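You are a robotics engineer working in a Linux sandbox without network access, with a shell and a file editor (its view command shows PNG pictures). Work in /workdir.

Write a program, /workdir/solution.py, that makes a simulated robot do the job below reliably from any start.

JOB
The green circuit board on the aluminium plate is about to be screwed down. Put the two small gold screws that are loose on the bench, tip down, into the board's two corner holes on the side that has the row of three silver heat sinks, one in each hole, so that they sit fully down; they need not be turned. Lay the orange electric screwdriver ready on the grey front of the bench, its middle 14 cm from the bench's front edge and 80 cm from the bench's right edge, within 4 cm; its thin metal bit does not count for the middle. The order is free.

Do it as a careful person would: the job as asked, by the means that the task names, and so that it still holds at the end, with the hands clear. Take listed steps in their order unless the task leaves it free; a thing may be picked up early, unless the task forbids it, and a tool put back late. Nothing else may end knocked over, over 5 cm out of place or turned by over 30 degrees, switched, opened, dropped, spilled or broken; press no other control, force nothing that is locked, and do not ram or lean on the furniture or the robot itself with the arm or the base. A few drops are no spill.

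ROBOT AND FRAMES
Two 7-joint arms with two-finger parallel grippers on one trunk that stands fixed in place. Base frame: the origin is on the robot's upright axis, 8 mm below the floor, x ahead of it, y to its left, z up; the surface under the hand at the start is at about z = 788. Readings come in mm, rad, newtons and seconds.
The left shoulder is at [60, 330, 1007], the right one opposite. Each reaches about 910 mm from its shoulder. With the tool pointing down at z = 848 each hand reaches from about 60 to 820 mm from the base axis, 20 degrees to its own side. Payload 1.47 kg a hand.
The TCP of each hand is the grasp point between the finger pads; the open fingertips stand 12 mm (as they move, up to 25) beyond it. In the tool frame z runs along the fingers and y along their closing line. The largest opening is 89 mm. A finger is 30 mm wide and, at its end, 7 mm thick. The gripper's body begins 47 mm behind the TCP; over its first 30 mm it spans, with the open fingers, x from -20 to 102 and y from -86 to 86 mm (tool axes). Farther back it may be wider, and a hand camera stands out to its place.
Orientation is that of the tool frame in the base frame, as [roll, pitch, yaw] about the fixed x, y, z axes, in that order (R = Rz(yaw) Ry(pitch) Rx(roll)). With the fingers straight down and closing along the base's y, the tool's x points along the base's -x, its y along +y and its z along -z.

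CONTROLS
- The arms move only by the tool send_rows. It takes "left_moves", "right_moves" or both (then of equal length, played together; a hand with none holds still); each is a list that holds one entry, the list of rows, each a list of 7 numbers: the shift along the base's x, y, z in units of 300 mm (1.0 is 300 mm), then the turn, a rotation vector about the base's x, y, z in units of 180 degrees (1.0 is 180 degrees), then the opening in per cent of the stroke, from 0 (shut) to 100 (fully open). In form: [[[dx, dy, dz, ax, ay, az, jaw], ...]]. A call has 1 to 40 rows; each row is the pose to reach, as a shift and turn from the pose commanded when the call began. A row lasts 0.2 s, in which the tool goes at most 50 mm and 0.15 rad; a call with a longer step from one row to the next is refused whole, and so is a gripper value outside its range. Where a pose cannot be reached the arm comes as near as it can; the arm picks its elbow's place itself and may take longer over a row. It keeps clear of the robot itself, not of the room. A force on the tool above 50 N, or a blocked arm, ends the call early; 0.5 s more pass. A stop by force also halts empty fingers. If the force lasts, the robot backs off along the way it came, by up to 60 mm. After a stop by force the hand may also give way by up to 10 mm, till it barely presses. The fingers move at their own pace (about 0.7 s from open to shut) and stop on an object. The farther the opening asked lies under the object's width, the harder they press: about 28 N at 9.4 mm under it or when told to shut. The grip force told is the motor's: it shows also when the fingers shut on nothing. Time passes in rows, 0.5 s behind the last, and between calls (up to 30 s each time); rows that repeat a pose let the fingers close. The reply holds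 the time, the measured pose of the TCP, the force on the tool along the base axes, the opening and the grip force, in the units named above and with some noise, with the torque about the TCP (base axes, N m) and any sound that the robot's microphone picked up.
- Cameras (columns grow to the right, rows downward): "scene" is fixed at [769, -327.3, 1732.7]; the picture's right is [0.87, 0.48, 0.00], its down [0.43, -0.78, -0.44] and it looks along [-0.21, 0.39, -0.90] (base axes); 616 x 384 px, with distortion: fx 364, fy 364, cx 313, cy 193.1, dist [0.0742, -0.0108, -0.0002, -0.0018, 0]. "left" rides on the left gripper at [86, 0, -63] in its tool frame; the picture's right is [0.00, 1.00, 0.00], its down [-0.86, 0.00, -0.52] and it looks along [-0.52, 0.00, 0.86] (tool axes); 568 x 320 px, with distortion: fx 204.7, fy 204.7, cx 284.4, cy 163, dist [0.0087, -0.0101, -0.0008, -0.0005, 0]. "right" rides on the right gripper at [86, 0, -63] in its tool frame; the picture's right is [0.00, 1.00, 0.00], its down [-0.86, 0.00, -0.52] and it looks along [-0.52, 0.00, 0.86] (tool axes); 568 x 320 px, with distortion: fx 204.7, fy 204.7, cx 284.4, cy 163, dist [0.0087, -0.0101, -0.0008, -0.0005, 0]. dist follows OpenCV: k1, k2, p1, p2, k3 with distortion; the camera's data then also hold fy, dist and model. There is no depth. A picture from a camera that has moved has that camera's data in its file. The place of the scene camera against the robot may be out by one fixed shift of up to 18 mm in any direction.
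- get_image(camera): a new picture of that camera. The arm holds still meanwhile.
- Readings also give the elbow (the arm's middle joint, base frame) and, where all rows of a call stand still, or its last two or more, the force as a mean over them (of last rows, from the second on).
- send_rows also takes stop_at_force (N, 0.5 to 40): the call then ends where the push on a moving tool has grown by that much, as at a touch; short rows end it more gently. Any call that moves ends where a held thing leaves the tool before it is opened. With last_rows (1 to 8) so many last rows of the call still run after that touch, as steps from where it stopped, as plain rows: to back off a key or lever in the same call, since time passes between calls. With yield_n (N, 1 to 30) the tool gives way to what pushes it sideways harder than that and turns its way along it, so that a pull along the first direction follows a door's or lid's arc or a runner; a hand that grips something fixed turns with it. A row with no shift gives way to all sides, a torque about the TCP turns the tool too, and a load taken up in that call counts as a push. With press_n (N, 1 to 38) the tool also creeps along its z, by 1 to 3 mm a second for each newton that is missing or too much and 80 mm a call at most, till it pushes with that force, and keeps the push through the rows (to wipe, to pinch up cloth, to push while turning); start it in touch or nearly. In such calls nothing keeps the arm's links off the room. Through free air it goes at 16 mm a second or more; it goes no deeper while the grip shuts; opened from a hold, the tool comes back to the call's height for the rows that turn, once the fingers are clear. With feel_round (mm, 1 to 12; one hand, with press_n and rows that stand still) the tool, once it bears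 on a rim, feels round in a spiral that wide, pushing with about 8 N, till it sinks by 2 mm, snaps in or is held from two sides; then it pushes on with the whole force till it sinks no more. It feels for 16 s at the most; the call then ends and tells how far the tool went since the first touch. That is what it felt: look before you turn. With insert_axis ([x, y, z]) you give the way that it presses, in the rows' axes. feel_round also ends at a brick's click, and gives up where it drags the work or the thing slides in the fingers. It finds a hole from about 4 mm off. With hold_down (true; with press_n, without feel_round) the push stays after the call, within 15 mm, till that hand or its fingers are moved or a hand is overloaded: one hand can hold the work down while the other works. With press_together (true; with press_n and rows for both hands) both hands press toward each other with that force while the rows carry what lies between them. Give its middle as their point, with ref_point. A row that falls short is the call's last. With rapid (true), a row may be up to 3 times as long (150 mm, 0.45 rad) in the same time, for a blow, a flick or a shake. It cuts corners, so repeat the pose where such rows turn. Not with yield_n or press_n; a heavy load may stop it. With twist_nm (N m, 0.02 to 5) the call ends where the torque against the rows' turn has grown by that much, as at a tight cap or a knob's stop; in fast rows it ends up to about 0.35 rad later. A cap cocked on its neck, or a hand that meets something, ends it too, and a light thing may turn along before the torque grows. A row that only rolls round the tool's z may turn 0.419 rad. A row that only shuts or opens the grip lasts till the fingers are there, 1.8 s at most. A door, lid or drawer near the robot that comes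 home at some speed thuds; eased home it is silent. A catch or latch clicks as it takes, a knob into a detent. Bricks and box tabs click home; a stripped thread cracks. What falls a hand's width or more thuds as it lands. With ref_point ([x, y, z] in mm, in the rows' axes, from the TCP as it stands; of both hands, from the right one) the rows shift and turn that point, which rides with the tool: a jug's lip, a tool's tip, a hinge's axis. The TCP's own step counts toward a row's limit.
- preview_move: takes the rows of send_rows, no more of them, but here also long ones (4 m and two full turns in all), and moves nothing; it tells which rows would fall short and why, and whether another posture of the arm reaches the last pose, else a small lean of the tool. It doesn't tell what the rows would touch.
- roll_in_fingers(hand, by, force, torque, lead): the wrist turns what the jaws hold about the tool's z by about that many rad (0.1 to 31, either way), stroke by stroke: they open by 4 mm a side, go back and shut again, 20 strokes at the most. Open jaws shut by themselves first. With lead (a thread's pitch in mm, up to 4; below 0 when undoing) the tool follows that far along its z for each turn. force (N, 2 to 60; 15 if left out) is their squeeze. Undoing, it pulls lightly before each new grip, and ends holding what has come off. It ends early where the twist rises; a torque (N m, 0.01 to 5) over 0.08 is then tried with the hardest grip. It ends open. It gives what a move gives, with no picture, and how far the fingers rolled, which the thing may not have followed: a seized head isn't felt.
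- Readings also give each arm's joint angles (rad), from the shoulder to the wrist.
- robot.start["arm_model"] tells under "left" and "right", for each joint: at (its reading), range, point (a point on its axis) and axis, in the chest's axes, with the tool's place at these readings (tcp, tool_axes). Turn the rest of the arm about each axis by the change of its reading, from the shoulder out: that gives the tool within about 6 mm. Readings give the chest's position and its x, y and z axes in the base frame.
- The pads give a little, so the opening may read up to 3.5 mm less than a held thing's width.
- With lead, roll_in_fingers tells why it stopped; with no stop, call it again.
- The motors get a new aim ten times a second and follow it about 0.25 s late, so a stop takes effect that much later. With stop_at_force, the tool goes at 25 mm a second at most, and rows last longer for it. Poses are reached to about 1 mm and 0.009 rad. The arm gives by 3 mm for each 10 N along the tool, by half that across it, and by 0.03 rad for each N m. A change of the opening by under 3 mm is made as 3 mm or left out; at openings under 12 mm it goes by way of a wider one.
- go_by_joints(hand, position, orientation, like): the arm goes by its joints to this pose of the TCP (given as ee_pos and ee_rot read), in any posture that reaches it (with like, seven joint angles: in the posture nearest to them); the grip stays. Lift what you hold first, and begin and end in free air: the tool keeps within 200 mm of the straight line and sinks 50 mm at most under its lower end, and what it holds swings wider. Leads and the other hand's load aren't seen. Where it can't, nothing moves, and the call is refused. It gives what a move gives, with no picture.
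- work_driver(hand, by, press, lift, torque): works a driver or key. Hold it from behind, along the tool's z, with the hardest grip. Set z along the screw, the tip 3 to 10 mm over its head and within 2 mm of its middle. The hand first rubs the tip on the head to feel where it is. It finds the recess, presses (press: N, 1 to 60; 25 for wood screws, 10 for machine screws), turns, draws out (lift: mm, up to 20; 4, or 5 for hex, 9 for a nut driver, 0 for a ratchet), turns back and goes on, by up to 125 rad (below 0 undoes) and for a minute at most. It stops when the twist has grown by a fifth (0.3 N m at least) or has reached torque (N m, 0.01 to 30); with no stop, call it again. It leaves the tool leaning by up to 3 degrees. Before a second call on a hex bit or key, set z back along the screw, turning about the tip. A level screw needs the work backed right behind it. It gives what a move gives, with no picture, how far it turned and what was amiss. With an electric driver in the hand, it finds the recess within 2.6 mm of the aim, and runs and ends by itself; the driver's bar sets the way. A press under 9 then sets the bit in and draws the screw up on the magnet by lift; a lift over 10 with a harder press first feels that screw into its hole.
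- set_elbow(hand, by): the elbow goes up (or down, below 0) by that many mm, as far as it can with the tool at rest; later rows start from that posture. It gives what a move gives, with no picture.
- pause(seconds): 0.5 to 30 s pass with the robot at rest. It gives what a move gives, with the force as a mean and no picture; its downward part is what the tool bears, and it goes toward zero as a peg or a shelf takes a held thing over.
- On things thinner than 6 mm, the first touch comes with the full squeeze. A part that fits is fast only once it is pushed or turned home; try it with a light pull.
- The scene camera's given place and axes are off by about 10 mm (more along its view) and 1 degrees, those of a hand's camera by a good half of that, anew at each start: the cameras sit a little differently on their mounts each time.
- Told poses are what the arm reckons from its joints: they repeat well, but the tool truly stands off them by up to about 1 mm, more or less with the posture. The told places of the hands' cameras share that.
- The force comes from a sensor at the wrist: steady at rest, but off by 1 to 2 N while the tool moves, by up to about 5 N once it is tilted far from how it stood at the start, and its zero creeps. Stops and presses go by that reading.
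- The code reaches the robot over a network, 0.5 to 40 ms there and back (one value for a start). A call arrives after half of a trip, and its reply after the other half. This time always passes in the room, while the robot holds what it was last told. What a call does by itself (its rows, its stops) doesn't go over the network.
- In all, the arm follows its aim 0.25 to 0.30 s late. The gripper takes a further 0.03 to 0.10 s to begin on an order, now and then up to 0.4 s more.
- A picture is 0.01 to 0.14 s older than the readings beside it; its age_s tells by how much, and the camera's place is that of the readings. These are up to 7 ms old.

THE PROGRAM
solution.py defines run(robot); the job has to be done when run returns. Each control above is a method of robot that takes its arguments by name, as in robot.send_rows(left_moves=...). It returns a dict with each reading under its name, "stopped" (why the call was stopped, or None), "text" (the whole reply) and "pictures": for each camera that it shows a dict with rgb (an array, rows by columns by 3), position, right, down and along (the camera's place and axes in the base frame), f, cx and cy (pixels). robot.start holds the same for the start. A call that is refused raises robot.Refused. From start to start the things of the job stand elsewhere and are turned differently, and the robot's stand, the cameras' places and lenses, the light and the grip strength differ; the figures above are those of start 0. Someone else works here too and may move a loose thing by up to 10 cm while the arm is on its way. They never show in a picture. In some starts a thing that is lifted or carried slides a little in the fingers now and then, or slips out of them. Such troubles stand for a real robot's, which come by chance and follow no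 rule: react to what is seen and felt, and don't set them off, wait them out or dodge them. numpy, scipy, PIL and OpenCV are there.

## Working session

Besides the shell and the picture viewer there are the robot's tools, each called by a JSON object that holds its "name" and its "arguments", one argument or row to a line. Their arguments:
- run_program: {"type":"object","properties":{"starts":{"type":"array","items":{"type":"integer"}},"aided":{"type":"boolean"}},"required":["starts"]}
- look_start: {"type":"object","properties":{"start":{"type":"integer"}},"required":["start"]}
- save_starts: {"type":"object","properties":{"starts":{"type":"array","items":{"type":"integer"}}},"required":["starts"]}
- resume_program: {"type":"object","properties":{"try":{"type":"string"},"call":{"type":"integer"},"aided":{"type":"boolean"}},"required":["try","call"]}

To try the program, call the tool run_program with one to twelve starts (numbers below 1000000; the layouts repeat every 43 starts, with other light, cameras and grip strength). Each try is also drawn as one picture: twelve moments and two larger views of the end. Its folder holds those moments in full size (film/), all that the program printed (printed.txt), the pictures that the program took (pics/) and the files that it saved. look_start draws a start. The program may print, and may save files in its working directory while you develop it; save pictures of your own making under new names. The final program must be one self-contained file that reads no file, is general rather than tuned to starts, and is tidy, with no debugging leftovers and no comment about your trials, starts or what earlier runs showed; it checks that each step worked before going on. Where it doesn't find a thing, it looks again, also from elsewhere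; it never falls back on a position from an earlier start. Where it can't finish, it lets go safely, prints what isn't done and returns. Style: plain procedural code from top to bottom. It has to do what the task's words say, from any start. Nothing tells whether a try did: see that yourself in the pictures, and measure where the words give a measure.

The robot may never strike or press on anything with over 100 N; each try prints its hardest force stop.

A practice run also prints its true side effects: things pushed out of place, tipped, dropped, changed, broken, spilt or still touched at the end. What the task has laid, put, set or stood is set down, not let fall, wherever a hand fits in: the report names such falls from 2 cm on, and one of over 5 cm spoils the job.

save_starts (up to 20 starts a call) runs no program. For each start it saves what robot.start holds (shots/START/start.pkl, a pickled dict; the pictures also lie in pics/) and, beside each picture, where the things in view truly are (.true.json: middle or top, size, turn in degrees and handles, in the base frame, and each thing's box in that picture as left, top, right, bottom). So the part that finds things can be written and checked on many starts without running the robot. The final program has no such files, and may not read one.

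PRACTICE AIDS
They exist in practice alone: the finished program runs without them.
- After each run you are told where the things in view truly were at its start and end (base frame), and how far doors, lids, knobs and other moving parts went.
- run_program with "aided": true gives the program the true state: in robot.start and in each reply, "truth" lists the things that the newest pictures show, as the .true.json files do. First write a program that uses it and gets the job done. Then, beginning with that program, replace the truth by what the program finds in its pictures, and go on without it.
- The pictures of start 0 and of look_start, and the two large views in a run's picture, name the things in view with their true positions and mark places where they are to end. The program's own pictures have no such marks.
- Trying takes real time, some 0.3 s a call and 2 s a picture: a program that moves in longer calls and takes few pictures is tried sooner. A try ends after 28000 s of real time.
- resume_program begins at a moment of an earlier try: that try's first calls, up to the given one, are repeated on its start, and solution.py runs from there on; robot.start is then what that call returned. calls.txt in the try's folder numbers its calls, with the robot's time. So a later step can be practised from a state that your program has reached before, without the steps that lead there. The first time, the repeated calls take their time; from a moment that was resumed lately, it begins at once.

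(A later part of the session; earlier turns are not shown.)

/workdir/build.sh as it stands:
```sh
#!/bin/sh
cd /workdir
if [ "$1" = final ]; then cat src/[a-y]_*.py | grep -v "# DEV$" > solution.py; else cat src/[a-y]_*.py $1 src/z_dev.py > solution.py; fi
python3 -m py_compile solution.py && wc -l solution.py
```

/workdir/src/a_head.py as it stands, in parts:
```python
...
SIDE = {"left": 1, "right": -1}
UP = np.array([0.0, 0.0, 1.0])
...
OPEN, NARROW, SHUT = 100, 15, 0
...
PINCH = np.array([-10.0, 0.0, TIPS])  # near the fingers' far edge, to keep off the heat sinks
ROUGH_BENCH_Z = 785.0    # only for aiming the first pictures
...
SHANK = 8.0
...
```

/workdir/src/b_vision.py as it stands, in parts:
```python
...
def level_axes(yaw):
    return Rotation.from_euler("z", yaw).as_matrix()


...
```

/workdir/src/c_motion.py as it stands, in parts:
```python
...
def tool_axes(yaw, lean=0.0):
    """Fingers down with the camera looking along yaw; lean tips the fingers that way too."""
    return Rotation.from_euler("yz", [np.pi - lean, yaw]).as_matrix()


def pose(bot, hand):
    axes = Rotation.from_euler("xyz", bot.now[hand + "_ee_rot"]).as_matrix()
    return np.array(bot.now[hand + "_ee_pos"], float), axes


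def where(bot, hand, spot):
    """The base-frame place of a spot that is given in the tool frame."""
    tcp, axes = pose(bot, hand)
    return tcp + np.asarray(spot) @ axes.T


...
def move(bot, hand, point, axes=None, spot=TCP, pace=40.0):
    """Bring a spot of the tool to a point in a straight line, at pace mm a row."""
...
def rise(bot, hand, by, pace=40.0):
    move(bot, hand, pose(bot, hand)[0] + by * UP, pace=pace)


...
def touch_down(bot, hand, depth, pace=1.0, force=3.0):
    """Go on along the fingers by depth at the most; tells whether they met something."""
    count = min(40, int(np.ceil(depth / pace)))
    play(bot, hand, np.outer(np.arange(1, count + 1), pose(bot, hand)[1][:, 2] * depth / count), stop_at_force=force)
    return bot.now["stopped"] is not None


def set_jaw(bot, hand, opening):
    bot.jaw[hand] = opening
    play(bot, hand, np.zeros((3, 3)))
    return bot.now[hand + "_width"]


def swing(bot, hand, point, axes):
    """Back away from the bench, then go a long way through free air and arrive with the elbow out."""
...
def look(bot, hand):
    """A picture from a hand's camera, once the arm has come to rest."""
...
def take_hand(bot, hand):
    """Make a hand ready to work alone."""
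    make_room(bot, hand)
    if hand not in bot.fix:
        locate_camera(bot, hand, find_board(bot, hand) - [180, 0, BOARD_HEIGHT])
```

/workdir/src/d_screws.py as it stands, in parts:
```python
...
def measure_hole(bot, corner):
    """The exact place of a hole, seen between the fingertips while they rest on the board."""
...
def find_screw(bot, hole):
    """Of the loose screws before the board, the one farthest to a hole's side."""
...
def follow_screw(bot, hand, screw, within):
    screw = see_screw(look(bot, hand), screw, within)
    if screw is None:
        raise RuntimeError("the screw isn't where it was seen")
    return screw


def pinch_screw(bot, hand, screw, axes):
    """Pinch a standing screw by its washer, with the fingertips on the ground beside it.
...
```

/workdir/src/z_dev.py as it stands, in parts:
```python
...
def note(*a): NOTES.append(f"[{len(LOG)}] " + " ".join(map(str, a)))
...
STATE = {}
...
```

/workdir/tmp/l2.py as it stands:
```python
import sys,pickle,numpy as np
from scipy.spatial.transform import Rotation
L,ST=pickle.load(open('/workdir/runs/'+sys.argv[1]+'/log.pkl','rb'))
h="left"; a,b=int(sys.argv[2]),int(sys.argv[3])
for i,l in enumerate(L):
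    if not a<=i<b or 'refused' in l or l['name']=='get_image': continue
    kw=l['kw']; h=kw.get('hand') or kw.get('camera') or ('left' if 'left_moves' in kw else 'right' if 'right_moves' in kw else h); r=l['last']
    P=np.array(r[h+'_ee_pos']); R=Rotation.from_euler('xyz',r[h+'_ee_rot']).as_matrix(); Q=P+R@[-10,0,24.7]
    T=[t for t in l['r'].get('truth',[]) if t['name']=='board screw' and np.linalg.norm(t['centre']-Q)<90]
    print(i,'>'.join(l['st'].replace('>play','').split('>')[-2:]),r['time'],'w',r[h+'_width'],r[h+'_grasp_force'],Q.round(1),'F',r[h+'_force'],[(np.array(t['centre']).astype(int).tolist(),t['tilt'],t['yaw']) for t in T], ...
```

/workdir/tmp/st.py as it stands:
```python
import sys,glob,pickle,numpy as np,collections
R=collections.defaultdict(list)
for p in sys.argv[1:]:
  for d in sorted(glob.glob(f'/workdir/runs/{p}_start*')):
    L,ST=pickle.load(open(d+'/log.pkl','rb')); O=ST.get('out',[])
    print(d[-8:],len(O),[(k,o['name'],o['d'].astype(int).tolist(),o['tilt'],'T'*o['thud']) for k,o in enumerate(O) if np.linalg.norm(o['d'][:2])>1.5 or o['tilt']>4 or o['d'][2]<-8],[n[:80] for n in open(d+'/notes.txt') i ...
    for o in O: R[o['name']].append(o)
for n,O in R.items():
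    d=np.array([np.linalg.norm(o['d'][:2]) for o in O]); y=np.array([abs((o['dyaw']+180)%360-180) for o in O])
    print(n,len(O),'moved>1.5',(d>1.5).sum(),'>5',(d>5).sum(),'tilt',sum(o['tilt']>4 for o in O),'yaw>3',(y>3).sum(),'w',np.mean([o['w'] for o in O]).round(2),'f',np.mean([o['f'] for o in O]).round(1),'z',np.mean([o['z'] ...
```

{"name": "run_program", "arguments": {
  "starts": [14,13,0,5,3,9],
  "aided": true
}}

```text
start 14: the program ran to its end; ended at 110 s after 71 calls; force stops 0; side effects: set screw does not stay where it was left; picture: runs/013_start14/film.png
truly, at the start (base frame, mm): board screw middle [458.0, 354.0, 788.0], turned -86.0 degrees; near left screw hole top [656.0, 274.0, 799.0], turned -86.0 degrees; near right screw hole top [675.0, 108.0, 799.0], turned -86.0 degrees; electric screwdriver middle [558.0, -65.0, 811.0], turned -112.0 degrees; grey bench front top [420.0, 322.0, 789.0], turned -86.0 degrees; direction switch middle [557.0, -60.0, 835.0], slid to 0.0 (shut 0.0, open 9.0); screwdriver trigger middle [596.0, -30.0, 811.0], turned to -0.0 degrees (shut 0.0, open 6.0); torque ring middle [593.0, 30.0, 811.0], turned to -0.0 degrees (shut -60.0, open 60.0); screwdriver bit middle [609.0, 68.0, 811.0], turned to -0.0 degrees (shut 0.0, open 360.0); bright blue parts bin middle [590.0, 577.0, 812.0], turned -88.0 degrees; air screwdriver bit middle [758.0, -26.0, 798.0], turned to 0.0 degrees (shut 0.0, open 360.0); power board middle [738.0, 200.0, 829.0], turned -83.0 degrees; dark blue parts bin middle [665.0, 576.0, 809.0], turned -88.0 degrees; aluminium chassis plate middle [759.0, 178.0, 837.0], turned -83.0 degrees
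truly, at the end (base frame, mm): near left screw hole top [656.0, 274.0, 799.0], turned -86.0 degrees; near right screw hole top [675.0, 108.0, 799.0], turned -86.0 degrees; electric screwdriver middle [558.0, -65.0, 811.0], turned -112.0 degrees; grey bench front top [420.0, 322.0, 789.0], turned -86.0 degrees
truly, parts that move: direction switch slides from 0 (shut) to 9 (open) mm: 0 at the start, 0 to 0 on the way, 0 at the end; screwdriver trigger turns from 0 (shut) to 6 (open) degrees: -0 at the start, -0 to -0 on the way, -0 at the end; torque ring turns from -60 (shut) to 60 (open) degrees: -0 at the start, -0 to -0 on the way, -0 at the end; screwdriver bit turns from 0 (shut) to 360 (open) degrees: -0 at the start, -0 to -0 on the way, -0 at the end; air screwdriver bit turns from 0 (shut) to 360 (open) degrees: 0 at the start, 0 to 0 on the way, 0 at the end

start 13: the program ran to its end; ended at 120 s after 89 calls; force stops 0; side effects: none; picture: runs/013_start13/film.png
truly, at the start (base frame, mm): board screw middle [466.0, 224.0, 773.0], turned -85.0 degrees; near left screw hole top [665.0, 149.0, 784.0], turned -85.0 degrees; near right screw hole top [689.0, -16.0, 784.0], turned -85.0 degrees; electric screwdriver middle [648.0, -283.0, 796.0], turned -114.0 degrees; grey bench front top [429.0, 191.0, 774.0], turned -85.0 degrees; direction switch middle [647.0, -278.0, 820.0], slid to 0.0 (shut 0.0, open 9.0); torque ring middle [686.0, -190.0, 796.0], turned to -0.0 degrees (shut -60.0, open 60.0); screwdriver trigger middle [687.0, -250.0, 796.0], turned to -0.0 degrees (shut 0.0, open 6.0); screwdriver bit middle [703.0, -152.0, 796.0], turned to -0.0 degrees (shut 0.0, open 360.0); bright blue parts bin middle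 [592.0, 451.0, 797.0], turned -87.0 degrees; power board middle [749.0, 76.0, 814.0], turned -82.0 degrees; dark blue parts bin middle [667.0, 451.0, 794.0], turned -86.0 degrees; air screwdriver bit middle [774.0, -149.0, 783.0], turned to 0.0 degrees (shut 0.0, open 360.0); dark green screw box middle [751.0, 433.0, 800.0], turned -87.0 degrees; aluminium chassis plate middle [771.0, 55.0, 822.0], turned -82.0 degrees
truly, at the end (base frame, mm): near left screw hole top [665.0, 149.0, 784.0], turned -85.0 degrees; electric screwdriver middle [648.0, -283.0, 796.0], turned -114.0 degrees; grey bench front top [429.0, 191.0, 774.0], turned -85.0 degrees; direction switch middle [647.0, -278.0, 820.0], slid to 0.0 (shut 0.0, open 9.0)
truly, parts that move: direction switch slides from 0 (shut) to 9 (open) mm: 0 at the start, 0 to 0 on the way, 0 at the end; torque ring turns from -60 (shut) to 60 (open) degrees: -0 at the start, -0 to -0 on the way, -0 at the end; screwdriver trigger turns from 0 (shut) to 6 (open) degrees: -0 at the start, -0 to -0 on the way, -0 at the end; screwdriver bit turns from 0 (shut) to 360 (open) degrees: -0 at the start, -0 to -0 on the way, -0 at the end; air screwdriver bit turns from 0 (shut) to 360 (open) degrees: 0 at the start, 0 to 0 on the way, 0 at the end

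start 0: the program ran to its end; ended at 62 s after 46 calls; force stops 0; side effects: set screw does not stay where it was left; set screw does not stay where it was left; picture: runs/013_start0/film.png
truly, at the start (base frame, mm): near left screw hole top [707.0, 196.0, 797.0], turned -94.0 degrees; near right screw hole top [704.0, 29.0, 797.0], turned -94.0 degrees; electric screwdriver middle [589.0, -227.0, 810.0], turned -95.0 degrees; grey bench front top [480.0, 275.0, 788.0], turned -94.0 degrees; direction switch middle [586.0, -223.0, 834.0], slid to 0.0 (shut 0.0, open 9.0); torque ring middle [596.0, -126.0, 810.0], turned to -0.0 degrees (shut -60.0, open 60.0); screwdriver bit middle [600.0, -85.0, 810.0], turned to -0.0 degrees (shut 0.0, open 360.0); screwdriver trigger middle [616.0, -183.0, 810.0], turned to -0.0 degrees (shut 0.0, open 6.0); air screwdriver bit middle [768.0, -116.0, 796.0], turned to 0.0 degrees (shut 0.0, open 360.0); aluminium chassis plate middle [797.0, 86.0, 835.0], turned -91.0 degrees
truly, at the end (base frame, mm): near left screw hole top [707.0, 196.0, 797.0], turned -94.0 degrees; near right screw hole top [704.0, 29.0, 797.0], turned -94.0 degrees; electric screwdriver middle [589.0, -227.0, 810.0], turned -95.0 degrees; grey bench front top [480.0, 275.0, 788.0], turned -94.0 degrees; direction switch middle [586.0, -223.0, 834.0], slid to 0.0 (shut 0.0, open 9.0)
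truly, parts that move: direction switch slides from 0 (shut) to 9 (open) mm: 0 at the start, 0 to 0 on the way, 0 at the end; torque ring turns from -60 (shut) to 60 (open) degrees: -0 at the start, -0 to -0 on the way, -0 at the end; screwdriver bit turns from 0 (shut) to 360 (open) degrees: -0 at the start, -0 to -0 on the way, -0 at the end; screwdriver trigger turns from 0 (shut) to 6 (open) degrees: -0 at the start, -0 to -0 on the way, -0 at the end; air screwdriver bit turns from 0 (shut) to 360 (open) degrees: 0 at the start, 0 to 0 on the way, 0 at the end

start 5: the program ran to its end; ended at 249 s after 176 calls; force stops 0; side effects: none; picture: runs/013_start5/film.png
truly, at the start (base frame, mm): near left screw hole top [639.0, 126.0, 781.0], turned -94.0 degrees; near right screw hole top [636.0, -41.0, 781.0], turned -94.0 degrees; electric screwdriver middle [577.0, -267.0, 794.0], turned -153.0 degrees; grey bench front top [412.0, 204.0, 772.0], turned -94.0 degrees; direction switch middle [579.0, -263.0, 818.0], slid to 0.0 (shut 0.0, open 9.0); screwdriver trigger middle [628.0, -265.0, 794.0], turned to -0.0 degrees (shut 0.0, open 6.0); torque ring middle [665.0, -219.0, 794.0], turned to 0.0 degrees (shut -60.0, open 60.0); power board middle [710.0, 41.0, 811.0], turned -91.0 degrees; screwdriver bit middle [702.0, -200.0, 794.0], turned to -0.0 degrees (shut 0.0, open 360.0); air screwdriver bit middle [700.0, -186.0, 780.0], turned to 0.0 degrees (shut 0.0, open 360.0); bright blue parts bin middle [614.0, 435.0, 795.0], turned -96.0 degrees; aluminium chassis plate middle [728.0, 16.0, 819.0], turned -91.0 degrees; thermistor wire middle [779.0, -69.0, 827.0]; dark blue parts bin middle [688.0, 424.0, 792.0], turned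 -96.0 degrees; coiled air hose middle [840.0, -299.0, 1031.0]; sensor lead middle [778.0, -150.0, 787.0]
truly, at the end (base frame, mm): near left screw hole top [639.0, 126.0, 781.0], turned -94.0 degrees; electric screwdriver middle [577.0, -267.0, 794.0], turned -153.0 degrees; grey bench front top [412.0, 204.0, 772.0], turned -94.0 degrees; direction switch middle [579.0, -263.0, 818.0], slid to 0.0 (shut 0.0, open 9.0); screwdriver trigger middle [628.0, -265.0, 794.0], turned to -0.0 degrees (shut 0.0, open 6.0)
truly, parts that move: direction switch slides from 0 (shut) to 9 (open) mm: 0 at the start, 0 to 0 on the way, 0 at the end; screwdriver trigger turns from 0 (shut) to 6 (open) degrees: -0 at the start, -0 to -0 on the way, -0 at the end; torque ring turns from -60 (shut) to 60 (open) degrees: 0 at the start, 0 to 0 on the way, 0 at the end; screwdriver bit turns from 0 (shut) to 360 (open) degrees: -0 at the start, -0 to -0 on the way, -0 at the end; air screwdriver bit turns from 0 (shut) to 360 (open) degrees: 0 at the start, 0 to 0 on the way, 0 at the end

start 3: the program ran to its end; ended at 64 s after 47 calls; force stops 0; side effects: none; picture: runs/013_start3/film.png
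truly, at the start (base frame, mm): board screw middle [458.0, 389.0, 787.0], turned -85.0 degrees; near left screw hole top [658.0, 315.0, 797.0], turned -85.0 degrees; board screw middle [474.0, 220.0, 787.0], turned -85.0 degrees; near right screw hole top [682.0, 150.0, 797.0], turned -85.0 degrees; electric screwdriver middle [657.0, -109.0, 810.0], turned -136.0 degrees; grey bench front top [421.0, 356.0, 788.0], turned -85.0 degrees; bright blue parts bin middle [583.0, 616.0, 811.0], turned -87.0 degrees; dark blue parts bin middle [658.0, 617.0, 808.0], turned -86.0 degrees; screwdriver trigger middle [706.0, -92.0, 810.0], turned to -0.0 degrees (shut 0.0, open 6.0); torque ring middle [727.0, -36.0, 810.0], turned to 0.0 degrees (shut -60.0, open 60.0); dark green screw box middle [742.0, 600.0, 814.0], turned -86.0 degrees; screwdriver bit middle [756.0, -8.0, 810.0], turned to -0.0 degrees (shut 0.0, open 360.0); terminal screw middle [580.0, 771.0, 791.0], turned 116.0 degrees; power board middle [742.0, 243.0, 827.0], turned -82.0 degrees; air screwdriver bit middle [769.0, 18.0, 796.0], turned to 0.0 degrees (shut 0.0, open 360.0)
truly, at the end (base frame, mm): near left screw hole top [658.0, 315.0, 797.0], turned -85.0 degrees; near right screw hole top [682.0, 150.0, 797.0], turned -85.0 degrees; electric screwdriver middle [657.0, -109.0, 810.0], turned -136.0 degrees; grey bench front top [421.0, 356.0, 788.0], turned -85.0 degrees
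truly, parts that move: screwdriver trigger turns from 0 (shut) to 6 (open) degrees: -0 at the start, -0 to -0 on the way, -0 at the end; torque ring turns from -60 (shut) to 60 (open) degrees: 0 at the start, 0 to 0 on the way, 0 at the end; screwdriver bit turns from 0 (shut) to 360 (open) degrees: -0 at the start, -0 to -0 on the way, -0 at the end; air screwdriver bit turns from 0 (shut) to 360 (open) degrees: 0 at the start, 0 to 0 on the way, 0 at the end

start 9: the program ran to its end; ended at 109 s after 76 calls; force stops 0; side effects: set screw on the floor; picture: runs/013_start9/film.png
truly, at the start (base frame, mm): near left screw hole top [713.0, 174.0, 786.0], turned -87.0 degrees; near right screw hole top [730.0, 8.0, 786.0], turned -87.0 degrees; electric screwdriver middle [653.0, -230.0, 798.0], turned -168.0 degrees; grey bench front top [477.0, 224.0, 776.0], turned -87.0 degrees; direction switch middle [656.0, -226.0, 823.0], slid to 0.0 (shut 0.0, open 9.0); screwdriver trigger middle [704.0, -243.0, 798.0], turned to -0.0 degrees (shut 0.0, open 6.0); torque ring middle [752.0, -207.0, 798.0], turned to 0.0 degrees (shut -60.0, open 60.0); screwdriver bit middle [792.0, -199.0, 798.0], turned to -0.0 degrees (shut 0.0, open 360.0); bright blue parts bin middle [650.0, 478.0, 799.0], turned -89.0 degrees; air screwdriver bit middle [811.0, -128.0, 785.0], turned to 0.0 degrees (shut 0.0, open 360.0)
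truly, at the end (base frame, mm): near left screw hole top [713.0, 174.0, 786.0], turned -87.0 degrees; near right screw hole top [730.0, 8.0, 786.0], turned -87.0 degrees; electric screwdriver middle [653.0, -230.0, 798.0], turned -168.0 degrees; grey bench front top [477.0, 224.0, 776.0], turned -87.0 degrees
truly, parts that move: direction switch slides from 0 (shut) to 9 (open) mm: 0 at the start, 0 to 0 on the way, 0 at the end; screwdriver trigger turns from 0 (shut) to 6 (open) degrees: -0 at the start, -0 to -0 on the way, -0 at the end; torque ring turns from -60 (shut) to 60 (open) degrees: 0 at the start, 0 to 0 on the way, 0 at the end; screwdriver bit turns from 0 (shut) to 360 (open) degrees: -0 at the start, -0 to -0 on the way, -0 at the end; air screwdriver bit turns from 0 (shut) to 360 (open) degrees: 0 at the start, 0 to 0 on the way, 0 at the end
```

```bash
cd /workdir && python3 tmp/st.py 013
```

```text
3_start0 2 [(0, 'mid', [0, 1, -22], 5, ''), (1, 'roll', [0, -2, -23], 5, '')] []
_start13 7 [(5, 'zero', [20, 14, 5], 180, ''), (6, 'just', [1, -7, -22], 5, '')] []
_start14 5 [(1, 'ramp', [-25, 9, 2], 80, ''), (4, 'fine', [4, -12, -22], 5, '')] []
3_start3 2 [(0, 'just', [33, 18, 2], 80, ''), (1, 'mid', [16, 188, 2], 80, '')] []
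3_start5 17 [(3, 'fine', [-4, -12, -23], 5, ''), (5, 'zero', [-1, 2, -3], 0, ''), (6, 'zero', [-3, 0, -3], 0, ''), (7, 'zero', [-11, 0, -3], 0, ''), (16, 'zero', [44, 28, 5], 180, '')] []
3_start9 5 [(0, 'roll', [0, -2, -2], 0, ''), (2, 'roll', [-5, 4, -1], 13, ''), (3, 'roll', [-1, 0, -22], 5, ''), (4, 'ramp', [-82, -648, -778], 80, '')] []
mid 2 moved>1.5 1 >5 1 tilt 2 yaw>3 1 w 7.1 f 28.0 z 2.1 held 2.5
roll 5 moved>1.5 3 >5 1 tilt 3 yaw>3 5 w 7.16 f 27.7 z 2.1 held 2.2
zero 19 moved>1.5 5 >5 3 tilt 2 yaw>3 8 w 7.14 f 24.0 z 2.6 held 3.0
just 2 moved>1.5 2 >5 2 tilt 2 yaw>3 1 w 7.1 f 26.0 z 2.3 held 2.0
ramp 3 moved>1.5 2 >5 2 tilt 2 yaw>3 2 w 7.13 f 27.8 z 2.2 held 2.3
fine 7 moved>1.5 2 >5 2 tilt 2 yaw>3 4 w 7.16 f 25.6 z 2.5 held 2.7
```

```bash
cd /workdir && cat > tmp/exp3.py <<'E'
def run(robot):
    bot = SimpleNamespace(robot=robot, now=robot.start, jaw=dict.fromkeys(SIDE, OPEN), gain={}, fix={},
                          bench_z=ROUGH_BENCH_Z, row=None, holes={}, driver_place=None)
    hole = measure_hole(bot, "left"); hand = hole.hand; axes = hole.axes
    screw = find_screw(bot, hole)
    move(bot, hand, screw, axes, spot=[0, 0, 90])
    grip = pinch_screw(bot, hand, follow_screw(bot, hand, screw, 20), axes)
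    low = where(bot, hand, grip); out = STATE['scan'] = []
    def probe(tag, base, off):
        move(bot, hand, base + off, axes, grip, pace=2)
        bot.now = robot.pause(seconds=1); bot.now = robot.pause(seconds=6)
        p = where(bot, hand, grip)
        T = [t for t in bot.now['truth'] if t['name'] == 'board screw']
        t = min(T, key=lambda t: np.linalg.norm(t['centre'] - p))
        out.append((tag, p - base, bot.now[hand + '_mean force'], bot.now[hand + '_torque'], t['centre'], t['tilt']))
    for h in [2, 4, 6, 8, 10, 14, 12, 10, 9, 8, 7, 6, 5, 4, 3, 2, 1, 14]: probe('bench', low, h * UP)
    rise(bot, hand, 28)
    move(bot, hand, hole.place, axes, grip + [-110, 0, 30], pace=20)
    move(bot, hand, hole.place, hole.axes, grip + [-15, 0, SHANK + 14], pace=20); look(bot, hand)
    for h in [14, 12, 10, 8, 6, 5, 4, 3, 2]: probe('hole', hole.place, h * UP)
    for y in [1, 2, 3, 4, 6, 0, -1, -2, -3, -4, -6, 0]: probe('y', hole.place, [0, y, 3])
    for x in [1, 2, 3, 0, -1, -2, -3, -4, -6, 0]: probe('x', hole.place, [x, 0, 3])
    rise(bot, hand, 28)
    swing(bot, hand, [150, 600, 1060], tool_axes(1.8, -0.2)); look(bot, hand)
E
./build.sh tmp/exp3.py
```

```text
795 solution.py
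```

{"name": "run_program", "arguments": {
  "starts": [14],
  "aided": true
}}

```text
start 14: the program ran to its end; ended at 538 s after 234 calls; force stops 0; side effects: set screw is still touched; picture: runs/014_start14/film.png
truly, at the start (base frame, mm): board screw middle [458.0, 354.0, 788.0], turned -86.0 degrees; near left screw hole top [656.0, 274.0, 799.0], turned -86.0 degrees; near right screw hole top [675.0, 108.0, 799.0], turned -86.0 degrees; electric screwdriver middle [558.0, -65.0, 811.0], turned -112.0 degrees; grey bench front top [420.0, 322.0, 789.0], turned -86.0 degrees; direction switch middle [557.0, -60.0, 835.0], slid to 0.0 (shut 0.0, open 9.0); screwdriver trigger middle [596.0, -30.0, 811.0], turned to -0.0 degrees (shut 0.0, open 6.0); torque ring middle [593.0, 30.0, 811.0], turned to -0.0 degrees (shut -60.0, open 60.0); screwdriver bit middle [609.0, 68.0, 811.0], turned to -0.0 degrees (shut 0.0, open 360.0); bright blue parts bin middle [590.0, 577.0, 812.0], turned -88.0 degrees; air screwdriver bit middle [758.0, -26.0, 798.0], turned to 0.0 degrees (shut 0.0, open 360.0); power board middle [738.0, 200.0, 829.0], turned -83.0 degrees; dark blue parts bin middle [665.0, 576.0, 809.0], turned -88.0 degrees; aluminium chassis plate middle [759.0, 178.0, 837.0], turned -83.0 degrees
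truly, at the end (base frame, mm): board screw middle [607.0, 276.0, 943.0], turned -89.0 degrees; near left screw hole top [656.0, 274.0, 799.0], turned -86.0 degrees; near right screw hole top [675.0, 108.0, 799.0], turned -86.0 degrees; electric screwdriver middle [558.0, -65.0, 811.0], turned -112.0 degrees; grey bench front top [420.0, 322.0, 789.0], turned -86.0 degrees; power board middle [738.0, 200.0, 829.0], turned -83.0 degrees; screwdriver bit middle [609.0, 68.0, 811.0], turned to -0.0 degrees (shut 0.0, open 360.0); aluminium chassis plate middle [759.0, 178.0, 837.0], turned -83.0 degrees; torque ring middle [593.0, 30.0, 811.0], turned to -0.0 degrees (shut -60.0, open 60.0); thermistor wire middle [821.0, 99.0, 845.0]; choke lead middle [896.0, 132.0, 882.0]; screwdriver trigger middle [596.0, -30.0, 811.0], turned to -0.0 degrees (shut 0.0, open 6.0); bright blue parts bin middle [590.0, 577.0, 812.0], turned -88.0 degrees; dark blue parts bin middle [665.0, 576.0, 809.0], turned -88.0 degrees; dark green screw box middle [749.0, 556.0, 815.0], turned -88.0 degrees; choke lead middle [892.0, 103.0, 838.0]
truly, parts that move: direction switch slides from 0 (shut) to 9 (open) mm: 0 at the start, 0 to 0 on the way, 0 at the end; screwdriver trigger turns from 0 (shut) to 6 (open) degrees: -0 at the start, -0 to -0 on the way, -0 at the end; torque ring turns from -60 (shut) to 60 (open) degrees: -0 at the start, -0 to -0 on the way, -0 at the end; screwdriver bit turns from 0 (shut) to 360 (open) degrees: -0 at the start, -0 to -0 on the way, -0 at the end; air screwdriver bit turns from 0 (shut) to 360 (open) degrees: 0 at the start, 0 to 0 on the way, 0 at the end
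EXC Refused('it found no way there; nothing moved')
```

```bash
cd /workdir && tail -3 runs/014_start14/notes.txt | cut -c1-200; python3 - <<'E'
import pickle,numpy as np
L,ST=pickle.load(open('runs/014_start14/log.pkl','rb'))
for t,p,f,q,c,tl in ST['scan']: print(t,p.round(1),f,np.array(c).astype(int),tl)
E
```

```text
Refused: it found no way there; nothing moved

bench [0.  0.2 2. ] [0.44, 0.04, -0.52] [458 354 790] 1
bench [-0.  -0.   4.1] [0.32, -0.2, -0.55] [458 354 792] 1
bench [ 0.  -0.2  5.9] [0.29, -0.04, -0.57] [458 354 794] 1
bench [ 0.1 -0.2  8.1] [0.35, -0.19, -0.79] [458 354 796] 1
bench [-0.1 -0.1 10.2] [0.37, -0.14, -0.87] [458 354 798] 1
bench [ 0.4  0.1 13.8] [0.29, -0.17, -0.83] [458 354 802] 0
bench [-0.4 -0.3 12.3] [0.35, -0.14, -0.79] [458 354 801] 1
bench [ 0.2  0.4 10.3] [0.44, -0.13, -0.64] [458 355 798] 1
bench [-0.2 -0.   8.5] [0.12, 0.01, -0.68] [458 354 797] 0
bench [-0.1  0.   8.6] [0.3, -0.04, -0.72] [458 354 797] 1
bench [-0.3 -0.4  6.6] [0.43, 0.19, -0.56] [458 354 795] 1
bench [0.7 0.1 6.7] [0.63, 0.04, -0.72] [459 354 795] 1
bench [-0.  -0.4  4.5] [0.49, -0.02, -0.63] [458 354 793] 0
bench [-0.2  0.   4. ] [0.31, -0.11, -0.63] [458 354 792] 1
bench [-0.4  0.1  2.8] [0.29, -0.05, -0.86] [458 354 791] 1
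bench [-0.6  0.   2.5] [0.29, -0.18, -0.92] [458 354 791] 0
bench [ 0.8 -0.2  0.7] [0.35, -0.13, -0.82] [459 354 789] 1
bench [-0.6  0.3 14.2] [0.19, -0.23, -0.89] [458 355 803] 1
hole [ 0.4 -0.6 14.4] [0.41, -0.39, -0.8] [657 274 813] 0
hole [-0.4 -0.1 12.3] [0.36, -0.5, -0.7] [656 275 811] 0
hole [ 0.2 -0.2  9.9] [0.29, -0.35, -0.61] [657 274 808] 0
hole [-0.4  0.2  8. ] [0.49, -0.33, -0.63] [656 275 806] 0
hole [0.8 0.3 5.4] [0.42, -0.28, -0.59] [657 275 804] 0
hole [-0.1 -0.3  5.3] [0.54, -0.36, -0.66] [656 274 804] 0
hole [-0.1 -0.3  4.5] [0.49, -0.35, -0.57] [656 274 803] 1
hole [-0.  -0.3  2.5] [0.61, -0.24, -0.61] [656 274 801] 1
hole [0.5 0.2 2.6] [0.63, -0.31, -0.5] [657 275 801] 0
y [-0.4  1.   2.8] [0.49, -0.35, -0.66] [656 275 801] 1
y [0.2 1.7 2.6] [0.55, -0.34, -0.56] [656 276 801] 1
y [0.3 3.2 3.6] [0.45, -0.22, -0.46] [656 278 802] 1
y [-0.1  4.2  2.3] [0.37, -0.22, -0.65] [656 279 801] 1
y [-0.1  5.7  3.3] [0.59, -0.35, -0.66] [656 280 802] 1
y [-0.1  0.7  3.6] [0.33, -0.06, -0.61] [656 275 802] 1
y [ 0.  -1.4  2.3] [0.5, -0.2, -0.43] [656 273 801] 1
y [ 0.4 -2.   3.2] [0.33, -0.19, -0.54] [657 273 802] 1
y [-0.3 -2.5  3.3] [0.28, -0.26, -0.49] [656 272 802] 1
y [-0.1 -4.6  2.4] [0.13, -0.26, -0.43] [656 270 801] 1
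y [-0.1 -6.1  3.2] [0.25, -0.19, -0.38] [656 268 802] 1
y [ 0.6 -0.7  3.5] [0.26, -0.4, -0.37] [657 274 802] 2
x [1.3 0.6 3.2] [0.24, -0.21, -0.31] [657 275 802] 1
x [ 1.8 -0.1  1.9] [0.03, -0.27, -0.39] [658 275 801] 1
x [3.2 0.1 3.4] [0.24, -0.15, -0.3] [659 275 802] 1
x [-0.3  0.   3.2] [0.29, -0.1, -0.58] [656 275 802] 1
x [-0.7 -0.6  3.2] [0.34, 0.04, -0.51] [655 274 802] 1
x [-2.6  0.1  2.7] [0.63, -0.02, -0.46] [654 275 801] 1
x [-2.5  0.1  2.8] [0.39, -0.26, -0.39] [654 275 801] 1
x [-4.1 -0.2  3.8] [0.45, -0.03, -0.74] [652 274 802] 1
x [-6.4  0.   2.3] [0.29, -0.18, -0.63] [650 275 801] 1
x [0.1 0.2 3.6] [0.38, -0.06, -0.51] [656 275 802] 1
```

```bash
cd /workdir && cat > tmp/exp4.py <<'E'
def run(robot):
    bot = SimpleNamespace(robot=robot, now=robot.start, jaw=dict.fromkeys(SIDE, OPEN), gain={}, fix={},
                          bench_z=ROUGH_BENCH_Z, row=None, holes={}, driver_place=None)
    hand = 'left'; take_hand(bot, hand); axes = tool_axes(0)
    o = np.array([t for t in robot.start['truth'] if t['name'] == 'grey bench front'][0]['top']); bot.bench_z = o[2]
    def tr(near):
        T = [t for t in bot.now['truth'] if t['name'] == 'board screw']
        if not T: return np.zeros(3), -1, 0
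        t = min(T, key=lambda t: np.linalg.norm(t['centre'] - near)); return np.array(t['centre']), t['tilt'], t['yaw']
    B = level_axes(np.radians([t for t in robot.start['truth'] if t['name'] == 'grey bench front'][0]['yaw'] + 90))
    for n, s in enumerate([o + B @ [40, 30, 0], o + B @ [40, -140, 0]]):
        spot = PINCH
        swing(bot, hand, s + 170 * UP, axes); set_jaw(bot, hand, NARROW); low = None
        try:
            for g in ([0.5, 1, 1.5, 2, 2.5, 3, 3.5, 4, 4.5] * 2 if n == 0 else [2.5, 3, 2] * 5):
                if low is None:
                    screw = np.array([s[0], s[1], o[2] + 1])
                    move(bot, hand, screw, axes, spot=[0, 0, 60])
                    move(bot, hand, screw + 15 * UP, axes, spot, pace=20)
                    screw = follow_screw(bot, hand, screw, 8)
                    move(bot, hand, screw + 3.5 * UP, axes, spot, pace=5)
                    touch_down(bot, hand, 9, .7); low = pose(bot, hand)[0]; s0 = tr(s)[0]
                move(bot, hand, low + 8 * UP, axes); move(bot, hand, low + g * UP, axes, pace=1.5)
                z0 = pose(bot, hand)[0] - low
                w = set_jaw(bot, hand, SHUT); c = tr(s)
                rise(bot, hand, 10, pace=3); u = tr(s); w2 = bot.now[hand + '_width']
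                move(bot, hand, low + (g + 3) * UP, axes, pace=2)
                touch_down(bot, hand, 8, .5, force=2)
                a = tr(s); z = pose(bot, hand)[0][2] - low[2]; w3 = bot.now[hand + '_width']
                set_jaw(bot, hand, NARROW); b = tr(s)
                note('EXP', z0[2].round(1), 'w', w, w2, w3, 'shut', (c[0] - s0).astype(int), c[1], 'up', int(u[0][2] - s0[2]), u[1], 'down', round(z, 1), int(a[0][2] - s0[2]), 'rel', (b[0] - s0).astype(int), b[1], b[2] - a[2])
                s = b[0]
                if b[1] > 20 or b[1] < 0 or np.linalg.norm(s - s0) > 80 or s[2] < s0[2] - 5: break
                if np.linalg.norm((s - s0)[:2]) > 1.5: low = None; rise(bot, hand, 15)
        except (RuntimeError, robot.Refused) as e: note('TROUBLE', e)
    swing(bot, hand, [150, 600, 1060], tool_axes(1.8, -0.2)); look(bot, hand)
E
./build.sh tmp/exp4.py
```

```text
807 solution.py
```

{"name": "run_program", "arguments": {
  "starts": [0,9],
  "aided": true
}}

```text
start 0: the program ran to its end; ended at 58 s after 45 calls; force stops 1, the hardest at 50 N; side effects: none; picture: runs/015_start0/film.png
truly, at the start (base frame, mm): near left screw hole top [707.0, 196.0, 797.0], turned -94.0 degrees; near right screw hole top [704.0, 29.0, 797.0], turned -94.0 degrees; electric screwdriver middle [589.0, -227.0, 810.0], turned -95.0 degrees; grey bench front top [480.0, 275.0, 788.0], turned -94.0 degrees; direction switch middle [586.0, -223.0, 834.0], slid to 0.0 (shut 0.0, open 9.0); torque ring middle [596.0, -126.0, 810.0], turned to -0.0 degrees (shut -60.0, open 60.0); screwdriver bit middle [600.0, -85.0, 810.0], turned to -0.0 degrees (shut 0.0, open 360.0); screwdriver trigger middle [616.0, -183.0, 810.0], turned to -0.0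 degrees (shut 0.0, open 6.0); air screwdriver bit middle [768.0, -116.0, 796.0], turned to 0.0 degrees (shut 0.0, open 360.0); aluminium chassis plate middle [797.0, 86.0, 835.0], turned -91.0 degrees
truly, at the end (base frame, mm): near left screw hole top [707.0, 196.0, 797.0], turned -94.0 degrees; near right screw hole top [704.0, 29.0, 797.0], turned -94.0 degrees; electric screwdriver middle [589.0, -227.0, 810.0], turned -95.0 degrees; grey bench front top [480.0, 275.0, 788.0], turned -94.0 degrees; direction switch middle [586.0, -223.0, 834.0], slid to 0.0 (shut 0.0, open 9.0)
truly, parts that move: direction switch slides from 0 (shut) to 9 (open) mm: 0 at the start, 0 to 0 on the way, 0 at the end; torque ring turns from -60 (shut) to 60 (open) degrees: -0 at the start, -0 to -0 on the way, -0 at the end; screwdriver bit turns from 0 (shut) to 360 (open) degrees: -0 at the start, -0 to -0 on the way, -0 at the end; screwdriver trigger turns from 0 (shut) to 6 (open) degrees: -0 at the start, -0 to -0 on the way, -0 at the end; air screwdriver bit turns from 0 (shut) to 360 (open) degrees: 0 at the start, 0 to 0 on the way, 0 at the end

start 9: the program ran to its end; ended at 75 s after 59 calls; force stops 0; side effects: none; picture: runs/015_start9/film.png
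truly, at the start (base frame, mm): near left screw hole top [713.0, 174.0, 786.0], turned -87.0 degrees; near right screw hole top [730.0, 8.0, 786.0], turned -87.0 degrees; electric screwdriver middle [653.0, -230.0, 798.0], turned -168.0 degrees; grey bench front top [477.0, 224.0, 776.0], turned -87.0 degrees; direction switch middle [656.0, -226.0, 823.0], slid to 0.0 (shut 0.0, open 9.0); screwdriver trigger middle [704.0, -243.0, 798.0], turned to -0.0 degrees (shut 0.0, open 6.0); torque ring middle [752.0, -207.0, 798.0], turned to 0.0 degrees (shut -60.0, open 60.0); screwdriver bit middle [792.0, -199.0, 798.0], turned to -0.0 degrees (shut 0.0, open 360.0); bright blue parts bin middle [650.0, 478.0, 799.0], turned -89.0 degrees; air screwdriver bit middle [811.0, -128.0, 785.0], turned to 0.0 degrees (shut 0.0, open 360.0)
truly, at the end (base frame, mm): near left screw hole top [713.0, 174.0, 786.0], turned -87.0 degrees; near right screw hole top [730.0, 8.0, 786.0], turned -87.0 degrees; electric screwdriver middle [653.0, -230.0, 798.0], turned -168.0 degrees; grey bench front top [477.0, 224.0, 776.0], turned -87.0 degrees
truly, parts that move: direction switch slides from 0 (shut) to 9 (open) mm: 0 at the start, 0 to 0 on the way, 0 at the end; screwdriver trigger turns from 0 (shut) to 6 (open) degrees: -0 at the start, -0 to -0 on the way, -0 at the end; torque ring turns from -60 (shut) to 60 (open) degrees: 0 at the start, 0 to 0 on the way, 0 at the end; screwdriver bit turns from 0 (shut) to 360 (open) degrees: -0 at the start, -0 to -0 on the way, -0 at the end; air screwdriver bit turns from 0 (shut) to 360 (open) degrees: 0 at the start, 0 to 0 on the way, 0 at the end
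```

```bash
cd /workdir && cat runs/015_start*/notes.txt | cut -c1-160
```

```text
[26] TROUBLE the left hand was stopped: stopped in row 2 (left hand): the held thing left the tool; the commanded pose is now the measured one
[40] TROUBLE the left hand was stopped: stopped in row 4 (left hand): the held thing left the tool; the commanded pose is now the measured one
[29] EXP 0.8 w 7.2 7.2 7.2 shut [0 1 0] 0 up 10 0 down 0.6 0 rel [-1  2  0] 0 1.0
[40] TROUBLE the left hand was stopped: stopped in row 4 (left hand): the held thing left the tool; the commanded pose is now the measured one
[54] TROUBLE the left hand was stopped: stopped in row 3 (left hand): the held thing left the tool; the commanded pose is now the measured one
```

```bash
cd /workdir && python3 tmp/l2.py 015_start0 21 27 | cut -c1-130;python3 tmp/l2.py 015_start0 35 41 | cut -c1-130; echo; python3 tmp/l2.py 015_start9 35 41 | cut -c1-130;  python3 tmp/l2.py 015_start9 49 55 | cut -c1-130
```

```text
21 touch_down 30.6 w 13.7 0.0 [522.7 301.9 788.6] F [-0.1, -0.1, 0.0] [([522, 302, 786], 0, -94.0)] stopped in row 9 (left hand): 
22 move 31.3 w 13.7 0.0 [522.4 301.8 796. ] F [-0.2, 0.0, -0.2] [([522, 302, 786], 0, -94.0)]  
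23 move 33.0 w 13.7 0.1 [523.3 302.4 789.8] F [0.5, 0.3, 0.1] [([522, 302, 786], 0, -94.0)]  
24 set_jaw 33.9 w 0.0 22.5 [524.2 303.3 792.5] F [-0.3, 0.3, 0.8] [([523, 302, 786], 1, -106.0)] stopped in row 1 (left hand): the
25 rise>move 34.4 w 0.0 22.9 [524.3 301.8 794.7] F [-0.2, -0.1, 0.1] [([523, 302, 786], 0, -106.0)] stopped in row 2 (left hand): 
26 rise>move 35.6 w 0.0 23.0 [524.6 302.1 819.9] F [-0.2, 0.0, -0.1] [([523, 302, 786], 0, -106.0)]  
35 touch_down 46.8 w 12.9 0.1 [510.3 132.5 788.3] F [0.2, 0.2, 0.2] [([510, 132, 786], 0, -94.0)] stopped in row 8 (left hand): th
36 move 47.6 w 12.9 0.1 [510.7 132.6 796.5] F [0.3, -0.1, 0.1] [([510, 132, 786], 0, -94.0)]  
37 move 49.0 w 12.9 0.2 [510.6 132.2 791. ] F [0.1, 0.0, -0.1] [([510, 132, 786], 0, -94.0)]  
38 set_jaw 50.4 w 0.0 21.9 [510.9 131.8 792.4] F [0.1, -0.6, 3.2] [([510, 132, 786], 1, -96.0)]  
39 rise>move 51.4 w 0.0 22.5 [510.5 133.  798.1] F [-0.1, 0.1, 0.0] [([510, 132, 786], 0, -96.0)] stopped in row 4 (left hand): th
40 rise>move 52.6 w 0.0 22.8 [510.6 133.3 823. ] F [0.0, -0.2, 0.1] [([510, 132, 786], 0, -96.0)]  

35 touch_down 47.6 w 13.2 0.1 [516.5 257.5 776.7] F [0.1, 0.0, 0.6] [([515, 258, 775], 0, -86.0)] stopped in row 8 (left hand): th
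36 move 48.3 w 13.2 0.1 [515.8 257.3 784.2] F [0.3, 0.2, 0.1] [([515, 258, 775], 0, -86.0)]  
37 move 49.9 w 13.2 0.1 [517.1 257.5 778.1] F [0.1, 0.0, 0.3] [([515, 258, 775], 0, -86.0)]  
38 set_jaw 51.3 w 0.0 21.5 [518.3 256.5 780.7] F [0.1, 0.0, 5.4] [([516, 257, 775], 0, -87.0)]  
39 rise>move 52.3 w 0.0 21.5 [517.5 257.3 785.2] F [0.2, -0.1, 0.2] [([516, 257, 775], 0, -87.0)] stopped in row 4 (left hand): th
40 rise>move 53.4 w 0.0 21.6 [517.8 258.  810.9] F [0.0, -0.3, -0.3] [([516, 257, 775], 0, -87.0)]  
49 touch_down 64.8 w 12.8 0.0 [524.6  85.7 776.6] F [0.4, 0.1, 0.7] [([525, 86, 775], 0, -87.0)] stopped in row 10 (left hand): th
50 move 65.5 w 12.8 0.1 [524.6  85.8 784.6] F [0.1, -0.3, 0.0] [([525, 86, 775], 0, -87.0)]  
51 move 66.9 w 12.8 0.1 [524.7  86.2 778.8] F [0.5, 0.0, 0.3] [([525, 86, 775], 0, -87.0)]  
52 set_jaw 68.2 w 0.0 21.8 [525.4  85.9 780.4] F [0.0, 1.1, 3.7] [([525, 85, 775], 1, -87.0)]  
53 rise>move 69.1 w 0.0 22.6 [524.   85.6 784.7] F [0.3, -0.2, 0.4] [([525, 85, 775], 0, -87.0)] stopped in row 3 (left hand): the
54 rise>move 70.2 w 0.0 23.1 [524.1  85.4 809.6] F [0.5, 0.1, 0.2] [([525, 85, 775], 0, -87.0)]  
```

```bash
cd /workdir && cat > tmp/rel.py <<'E'
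import sys,glob,pickle,numpy as np
from scipy.spatial.transform import Rotation
np.set_printoptions(precision=1,suppress=True,linewidth=220)
for p in sys.argv[1:]:
  for d in sorted(glob.glob(f'/workdir/runs/{p}_start*')):
    X=pickle.load(open(d+'/log.pkl','rb')); L=X[0] if isinstance(X,tuple) else X
    H={}
    prev={}
    for i,l in enumerate(L):
        r=l.get('r')
        if not r: continue
        for t in r.get('truth',[]):
            if 'screw hole' in t['name']: H[t['name']]=np.array(t['top'])
        if l['name']=='get_image': continue
        for h in('left','right'):
            w=r[h+'_width']
            if h in prev and 6<prev[h][h+'_width']<8 and w>9:
                q=prev[h]; P=np.array(q[h+'_ee_pos']); R=Rotation.from_euler('xyz',q[h+'_ee_rot']).as_matrix(); Q=P+R@[-10,0,24.7]
                n,hh=min(H.items(),key=lambda e:np.linalg.norm(e[1]-Q))
                def S(r):
                    T=[t for t in r.get('truth',[]) if t['name']=='board screw' and np.linalg.norm(t['centre']-Q)<80]
                    if not T: return None
                    t=min(T,key=lambda t:np.linalg.norm(t['centre']-Q)); return (t['centre']-hh).astype(int).tolist(),t['tilt'],int(t['yaw'])
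                after=[S(x['r']) for x in L[i:i+9] if 'r' in x]
                a=[x for k,x in enumerate(after) if k==0 or x!=after[k-1]]
                print(d[14:],i,h[0],n[5],'Fz',q[h+'_force'][2],S(q),'->',*a[:3])
            prev[h]=r
E
python3 tmp/rel.py 004 005 006 007 008 009 010 2>&1 | cut -c1-150
```

```text
Traceback (most recent call last):
  File "/workdir/tmp/rel.py", line 6, in <module>
    X=pickle.load(open(d+'/log.pkl','rb')); L=X[0] if isinstance(X,tuple) else X
                  ~~~~^^^^^^^^^^^^^^^^^^^
FileNotFoundError: [Errno 2] No such file or directory: '/workdir/runs/004_start0/log.pkl'
```

```bash
cd /workdir && ls runs/00[2-7]*/*.pkl | awk -F/ '{print substr($2,1,3),$3}' | uniq -c;  python3 tmp/rel.py 007 008 009 010 2>&1 | cut -c1-150
```

```text
      1 002 log.pkl
      1 003 log.pkl
      1 004 D.pkl
      1 005 log.pkl
     12 006 log.pkl
      3 007 log.pkl
007_start0 53 l l Fz 0.5 ([4, -1, 1], 2, -102) -> ([4, -1, 1], 0, -102) None
007_start2 67 l l Fz 0.4 ([6, 0, 1], 1, -75) -> ([6, 0, 1], 0, -74) None
007_start2 102 l r Fz 0.8 ([3, 0, 1], 0, -96) -> ([3, 0, 1], 0, -96)
008_start0 85 l l Fz 0.2 ([-1, 0, 1], 2, -118) -> ([-12, 4, -9], 0, -180)
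008_start1 56 l l Fz 0.1 ([-1, 0, 1], 1, -101) -> ([-1, 0, -1], 0, -99)
008_start11 67 l l Fz -0.1 ([-2, 0, 1], 1, -102) -> ([-2, 0, 1], 8, -102) ([-2, 0, 1], 7, -102)
009_start0 79 l l Fz 0.1 ([1, 0, 1], 3, -117) -> ([0, 0, -1], 0, -113)
009_start0 141 l r Fz 0.0 ([2, 0, 1], 2, -100) -> ([2, 0, 1], 0, -100)
009_start10 59 l l Fz -0.2 ([1, 1, 1], 2, -102) -> ([1, 0, -1], 0, -104)
009_start11 81 l l Fz 0.3 ([0, 1, 1], 1, -102) -> ([-1, 1, -1], 0, -95)
009_start11 156 r r Fz 0.4 ([1, 1, 2], 2, -126) -> ([0, 0, -1], 0, -130)
009_start3 84 l l Fz 0.3 ([1, 0, 2], 4, -111) -> ([0, 0, -1], 0, -102)
009_start3 136 l r Fz 0.3 ([1, 0, 2], 0, -91) -> ([0, 0, -1], 0, -88)
009_start4 72 l l Fz 0.1 ([0, 0, 1], 2, -105) -> ([0, 0, -1], 0, -105)
009_start4 144 r r Fz 0.2 ([1, 0, 1], 2, -105) -> ([0, 0, -1], 0, -103)
009_start5 64 l l Fz 0.7 ([0, 0, 2], 4, -110) -> ([-1, 1, -3], 5, -111) ([0, 1, -2], 4, -111)
009_start5 119 l r Fz 0.6 ([1, 0, 1], 2, -87) -> ([0, 0, -1], 0, -84) ([0, 0, -1], 0, -83)
009_start6 71 l l Fz -0.1 ([2, 1, 2], 1, -92) -> ([0, 0, -1], 0, -92)
009_start6 130 l r Fz 0.3 ([2, 0, 2], 1, -67) -> ([1, -1, -1], 0, -60)
009_start7 62 l l Fz 0.3 ([1, 0, 1], 1, -111) -> ([0, 0, -1], 0, -104)
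009_start7 115 l r Fz 0.3 ([1, -1, 1], 1, -86) -> ([0, -1, -1], 0, -88)
009_start8 64 l l Fz 0.3 ([1, -1, 1], 0, -92) -> ([0, 0, -1], 0, -108)
009_start9 68 l l Fz 0.5 ([1, 0, 1], 1, -100) -> ([0, 0, -1], 0, -107)
009_start9 128 l r Fz 0.3 ([2, 0, 2], 10, -82) -> ([2, 0, 1], 0, -83)
010_start12 74 l l Fz 0.0 ([-1, -1, 1], 1, -124) -> ([-2, 0, -3], 5, -124) ([-1, 0, -3], 5, -124)
010_start12 235 r r Fz 0.6 ([0, 0, 1], 1, -93) -> ([1, -1, -1], 0, -93)
010_start13 78 l l Fz 0.3 ([-1, 0, 1], 0, -86) -> ([0, 0, -1], 0, -85)
010_start13 155 r r Fz 0.3 ([-1, 0, 1], 1, -85) -> ([6, 3, 1], 0, -67)
010_start14 82 l l Fz 0.1 ([0, 0, 1], 3, -87) -> None
010_start14 122 l l Fz -0.4 ([0, 1, 1], 1, -87) -> ([0, 0, -1], 0, -87)
010_start9 81 l l Fz 0.5 ([0, 0, 1], 2, -87) -> ([0, 0, -1], 0, -88)
010_start9 159 l r Fz 0.6 ([1, 0, 2], 10, -88) -> ([0, 0, -1], 0, -89)
```

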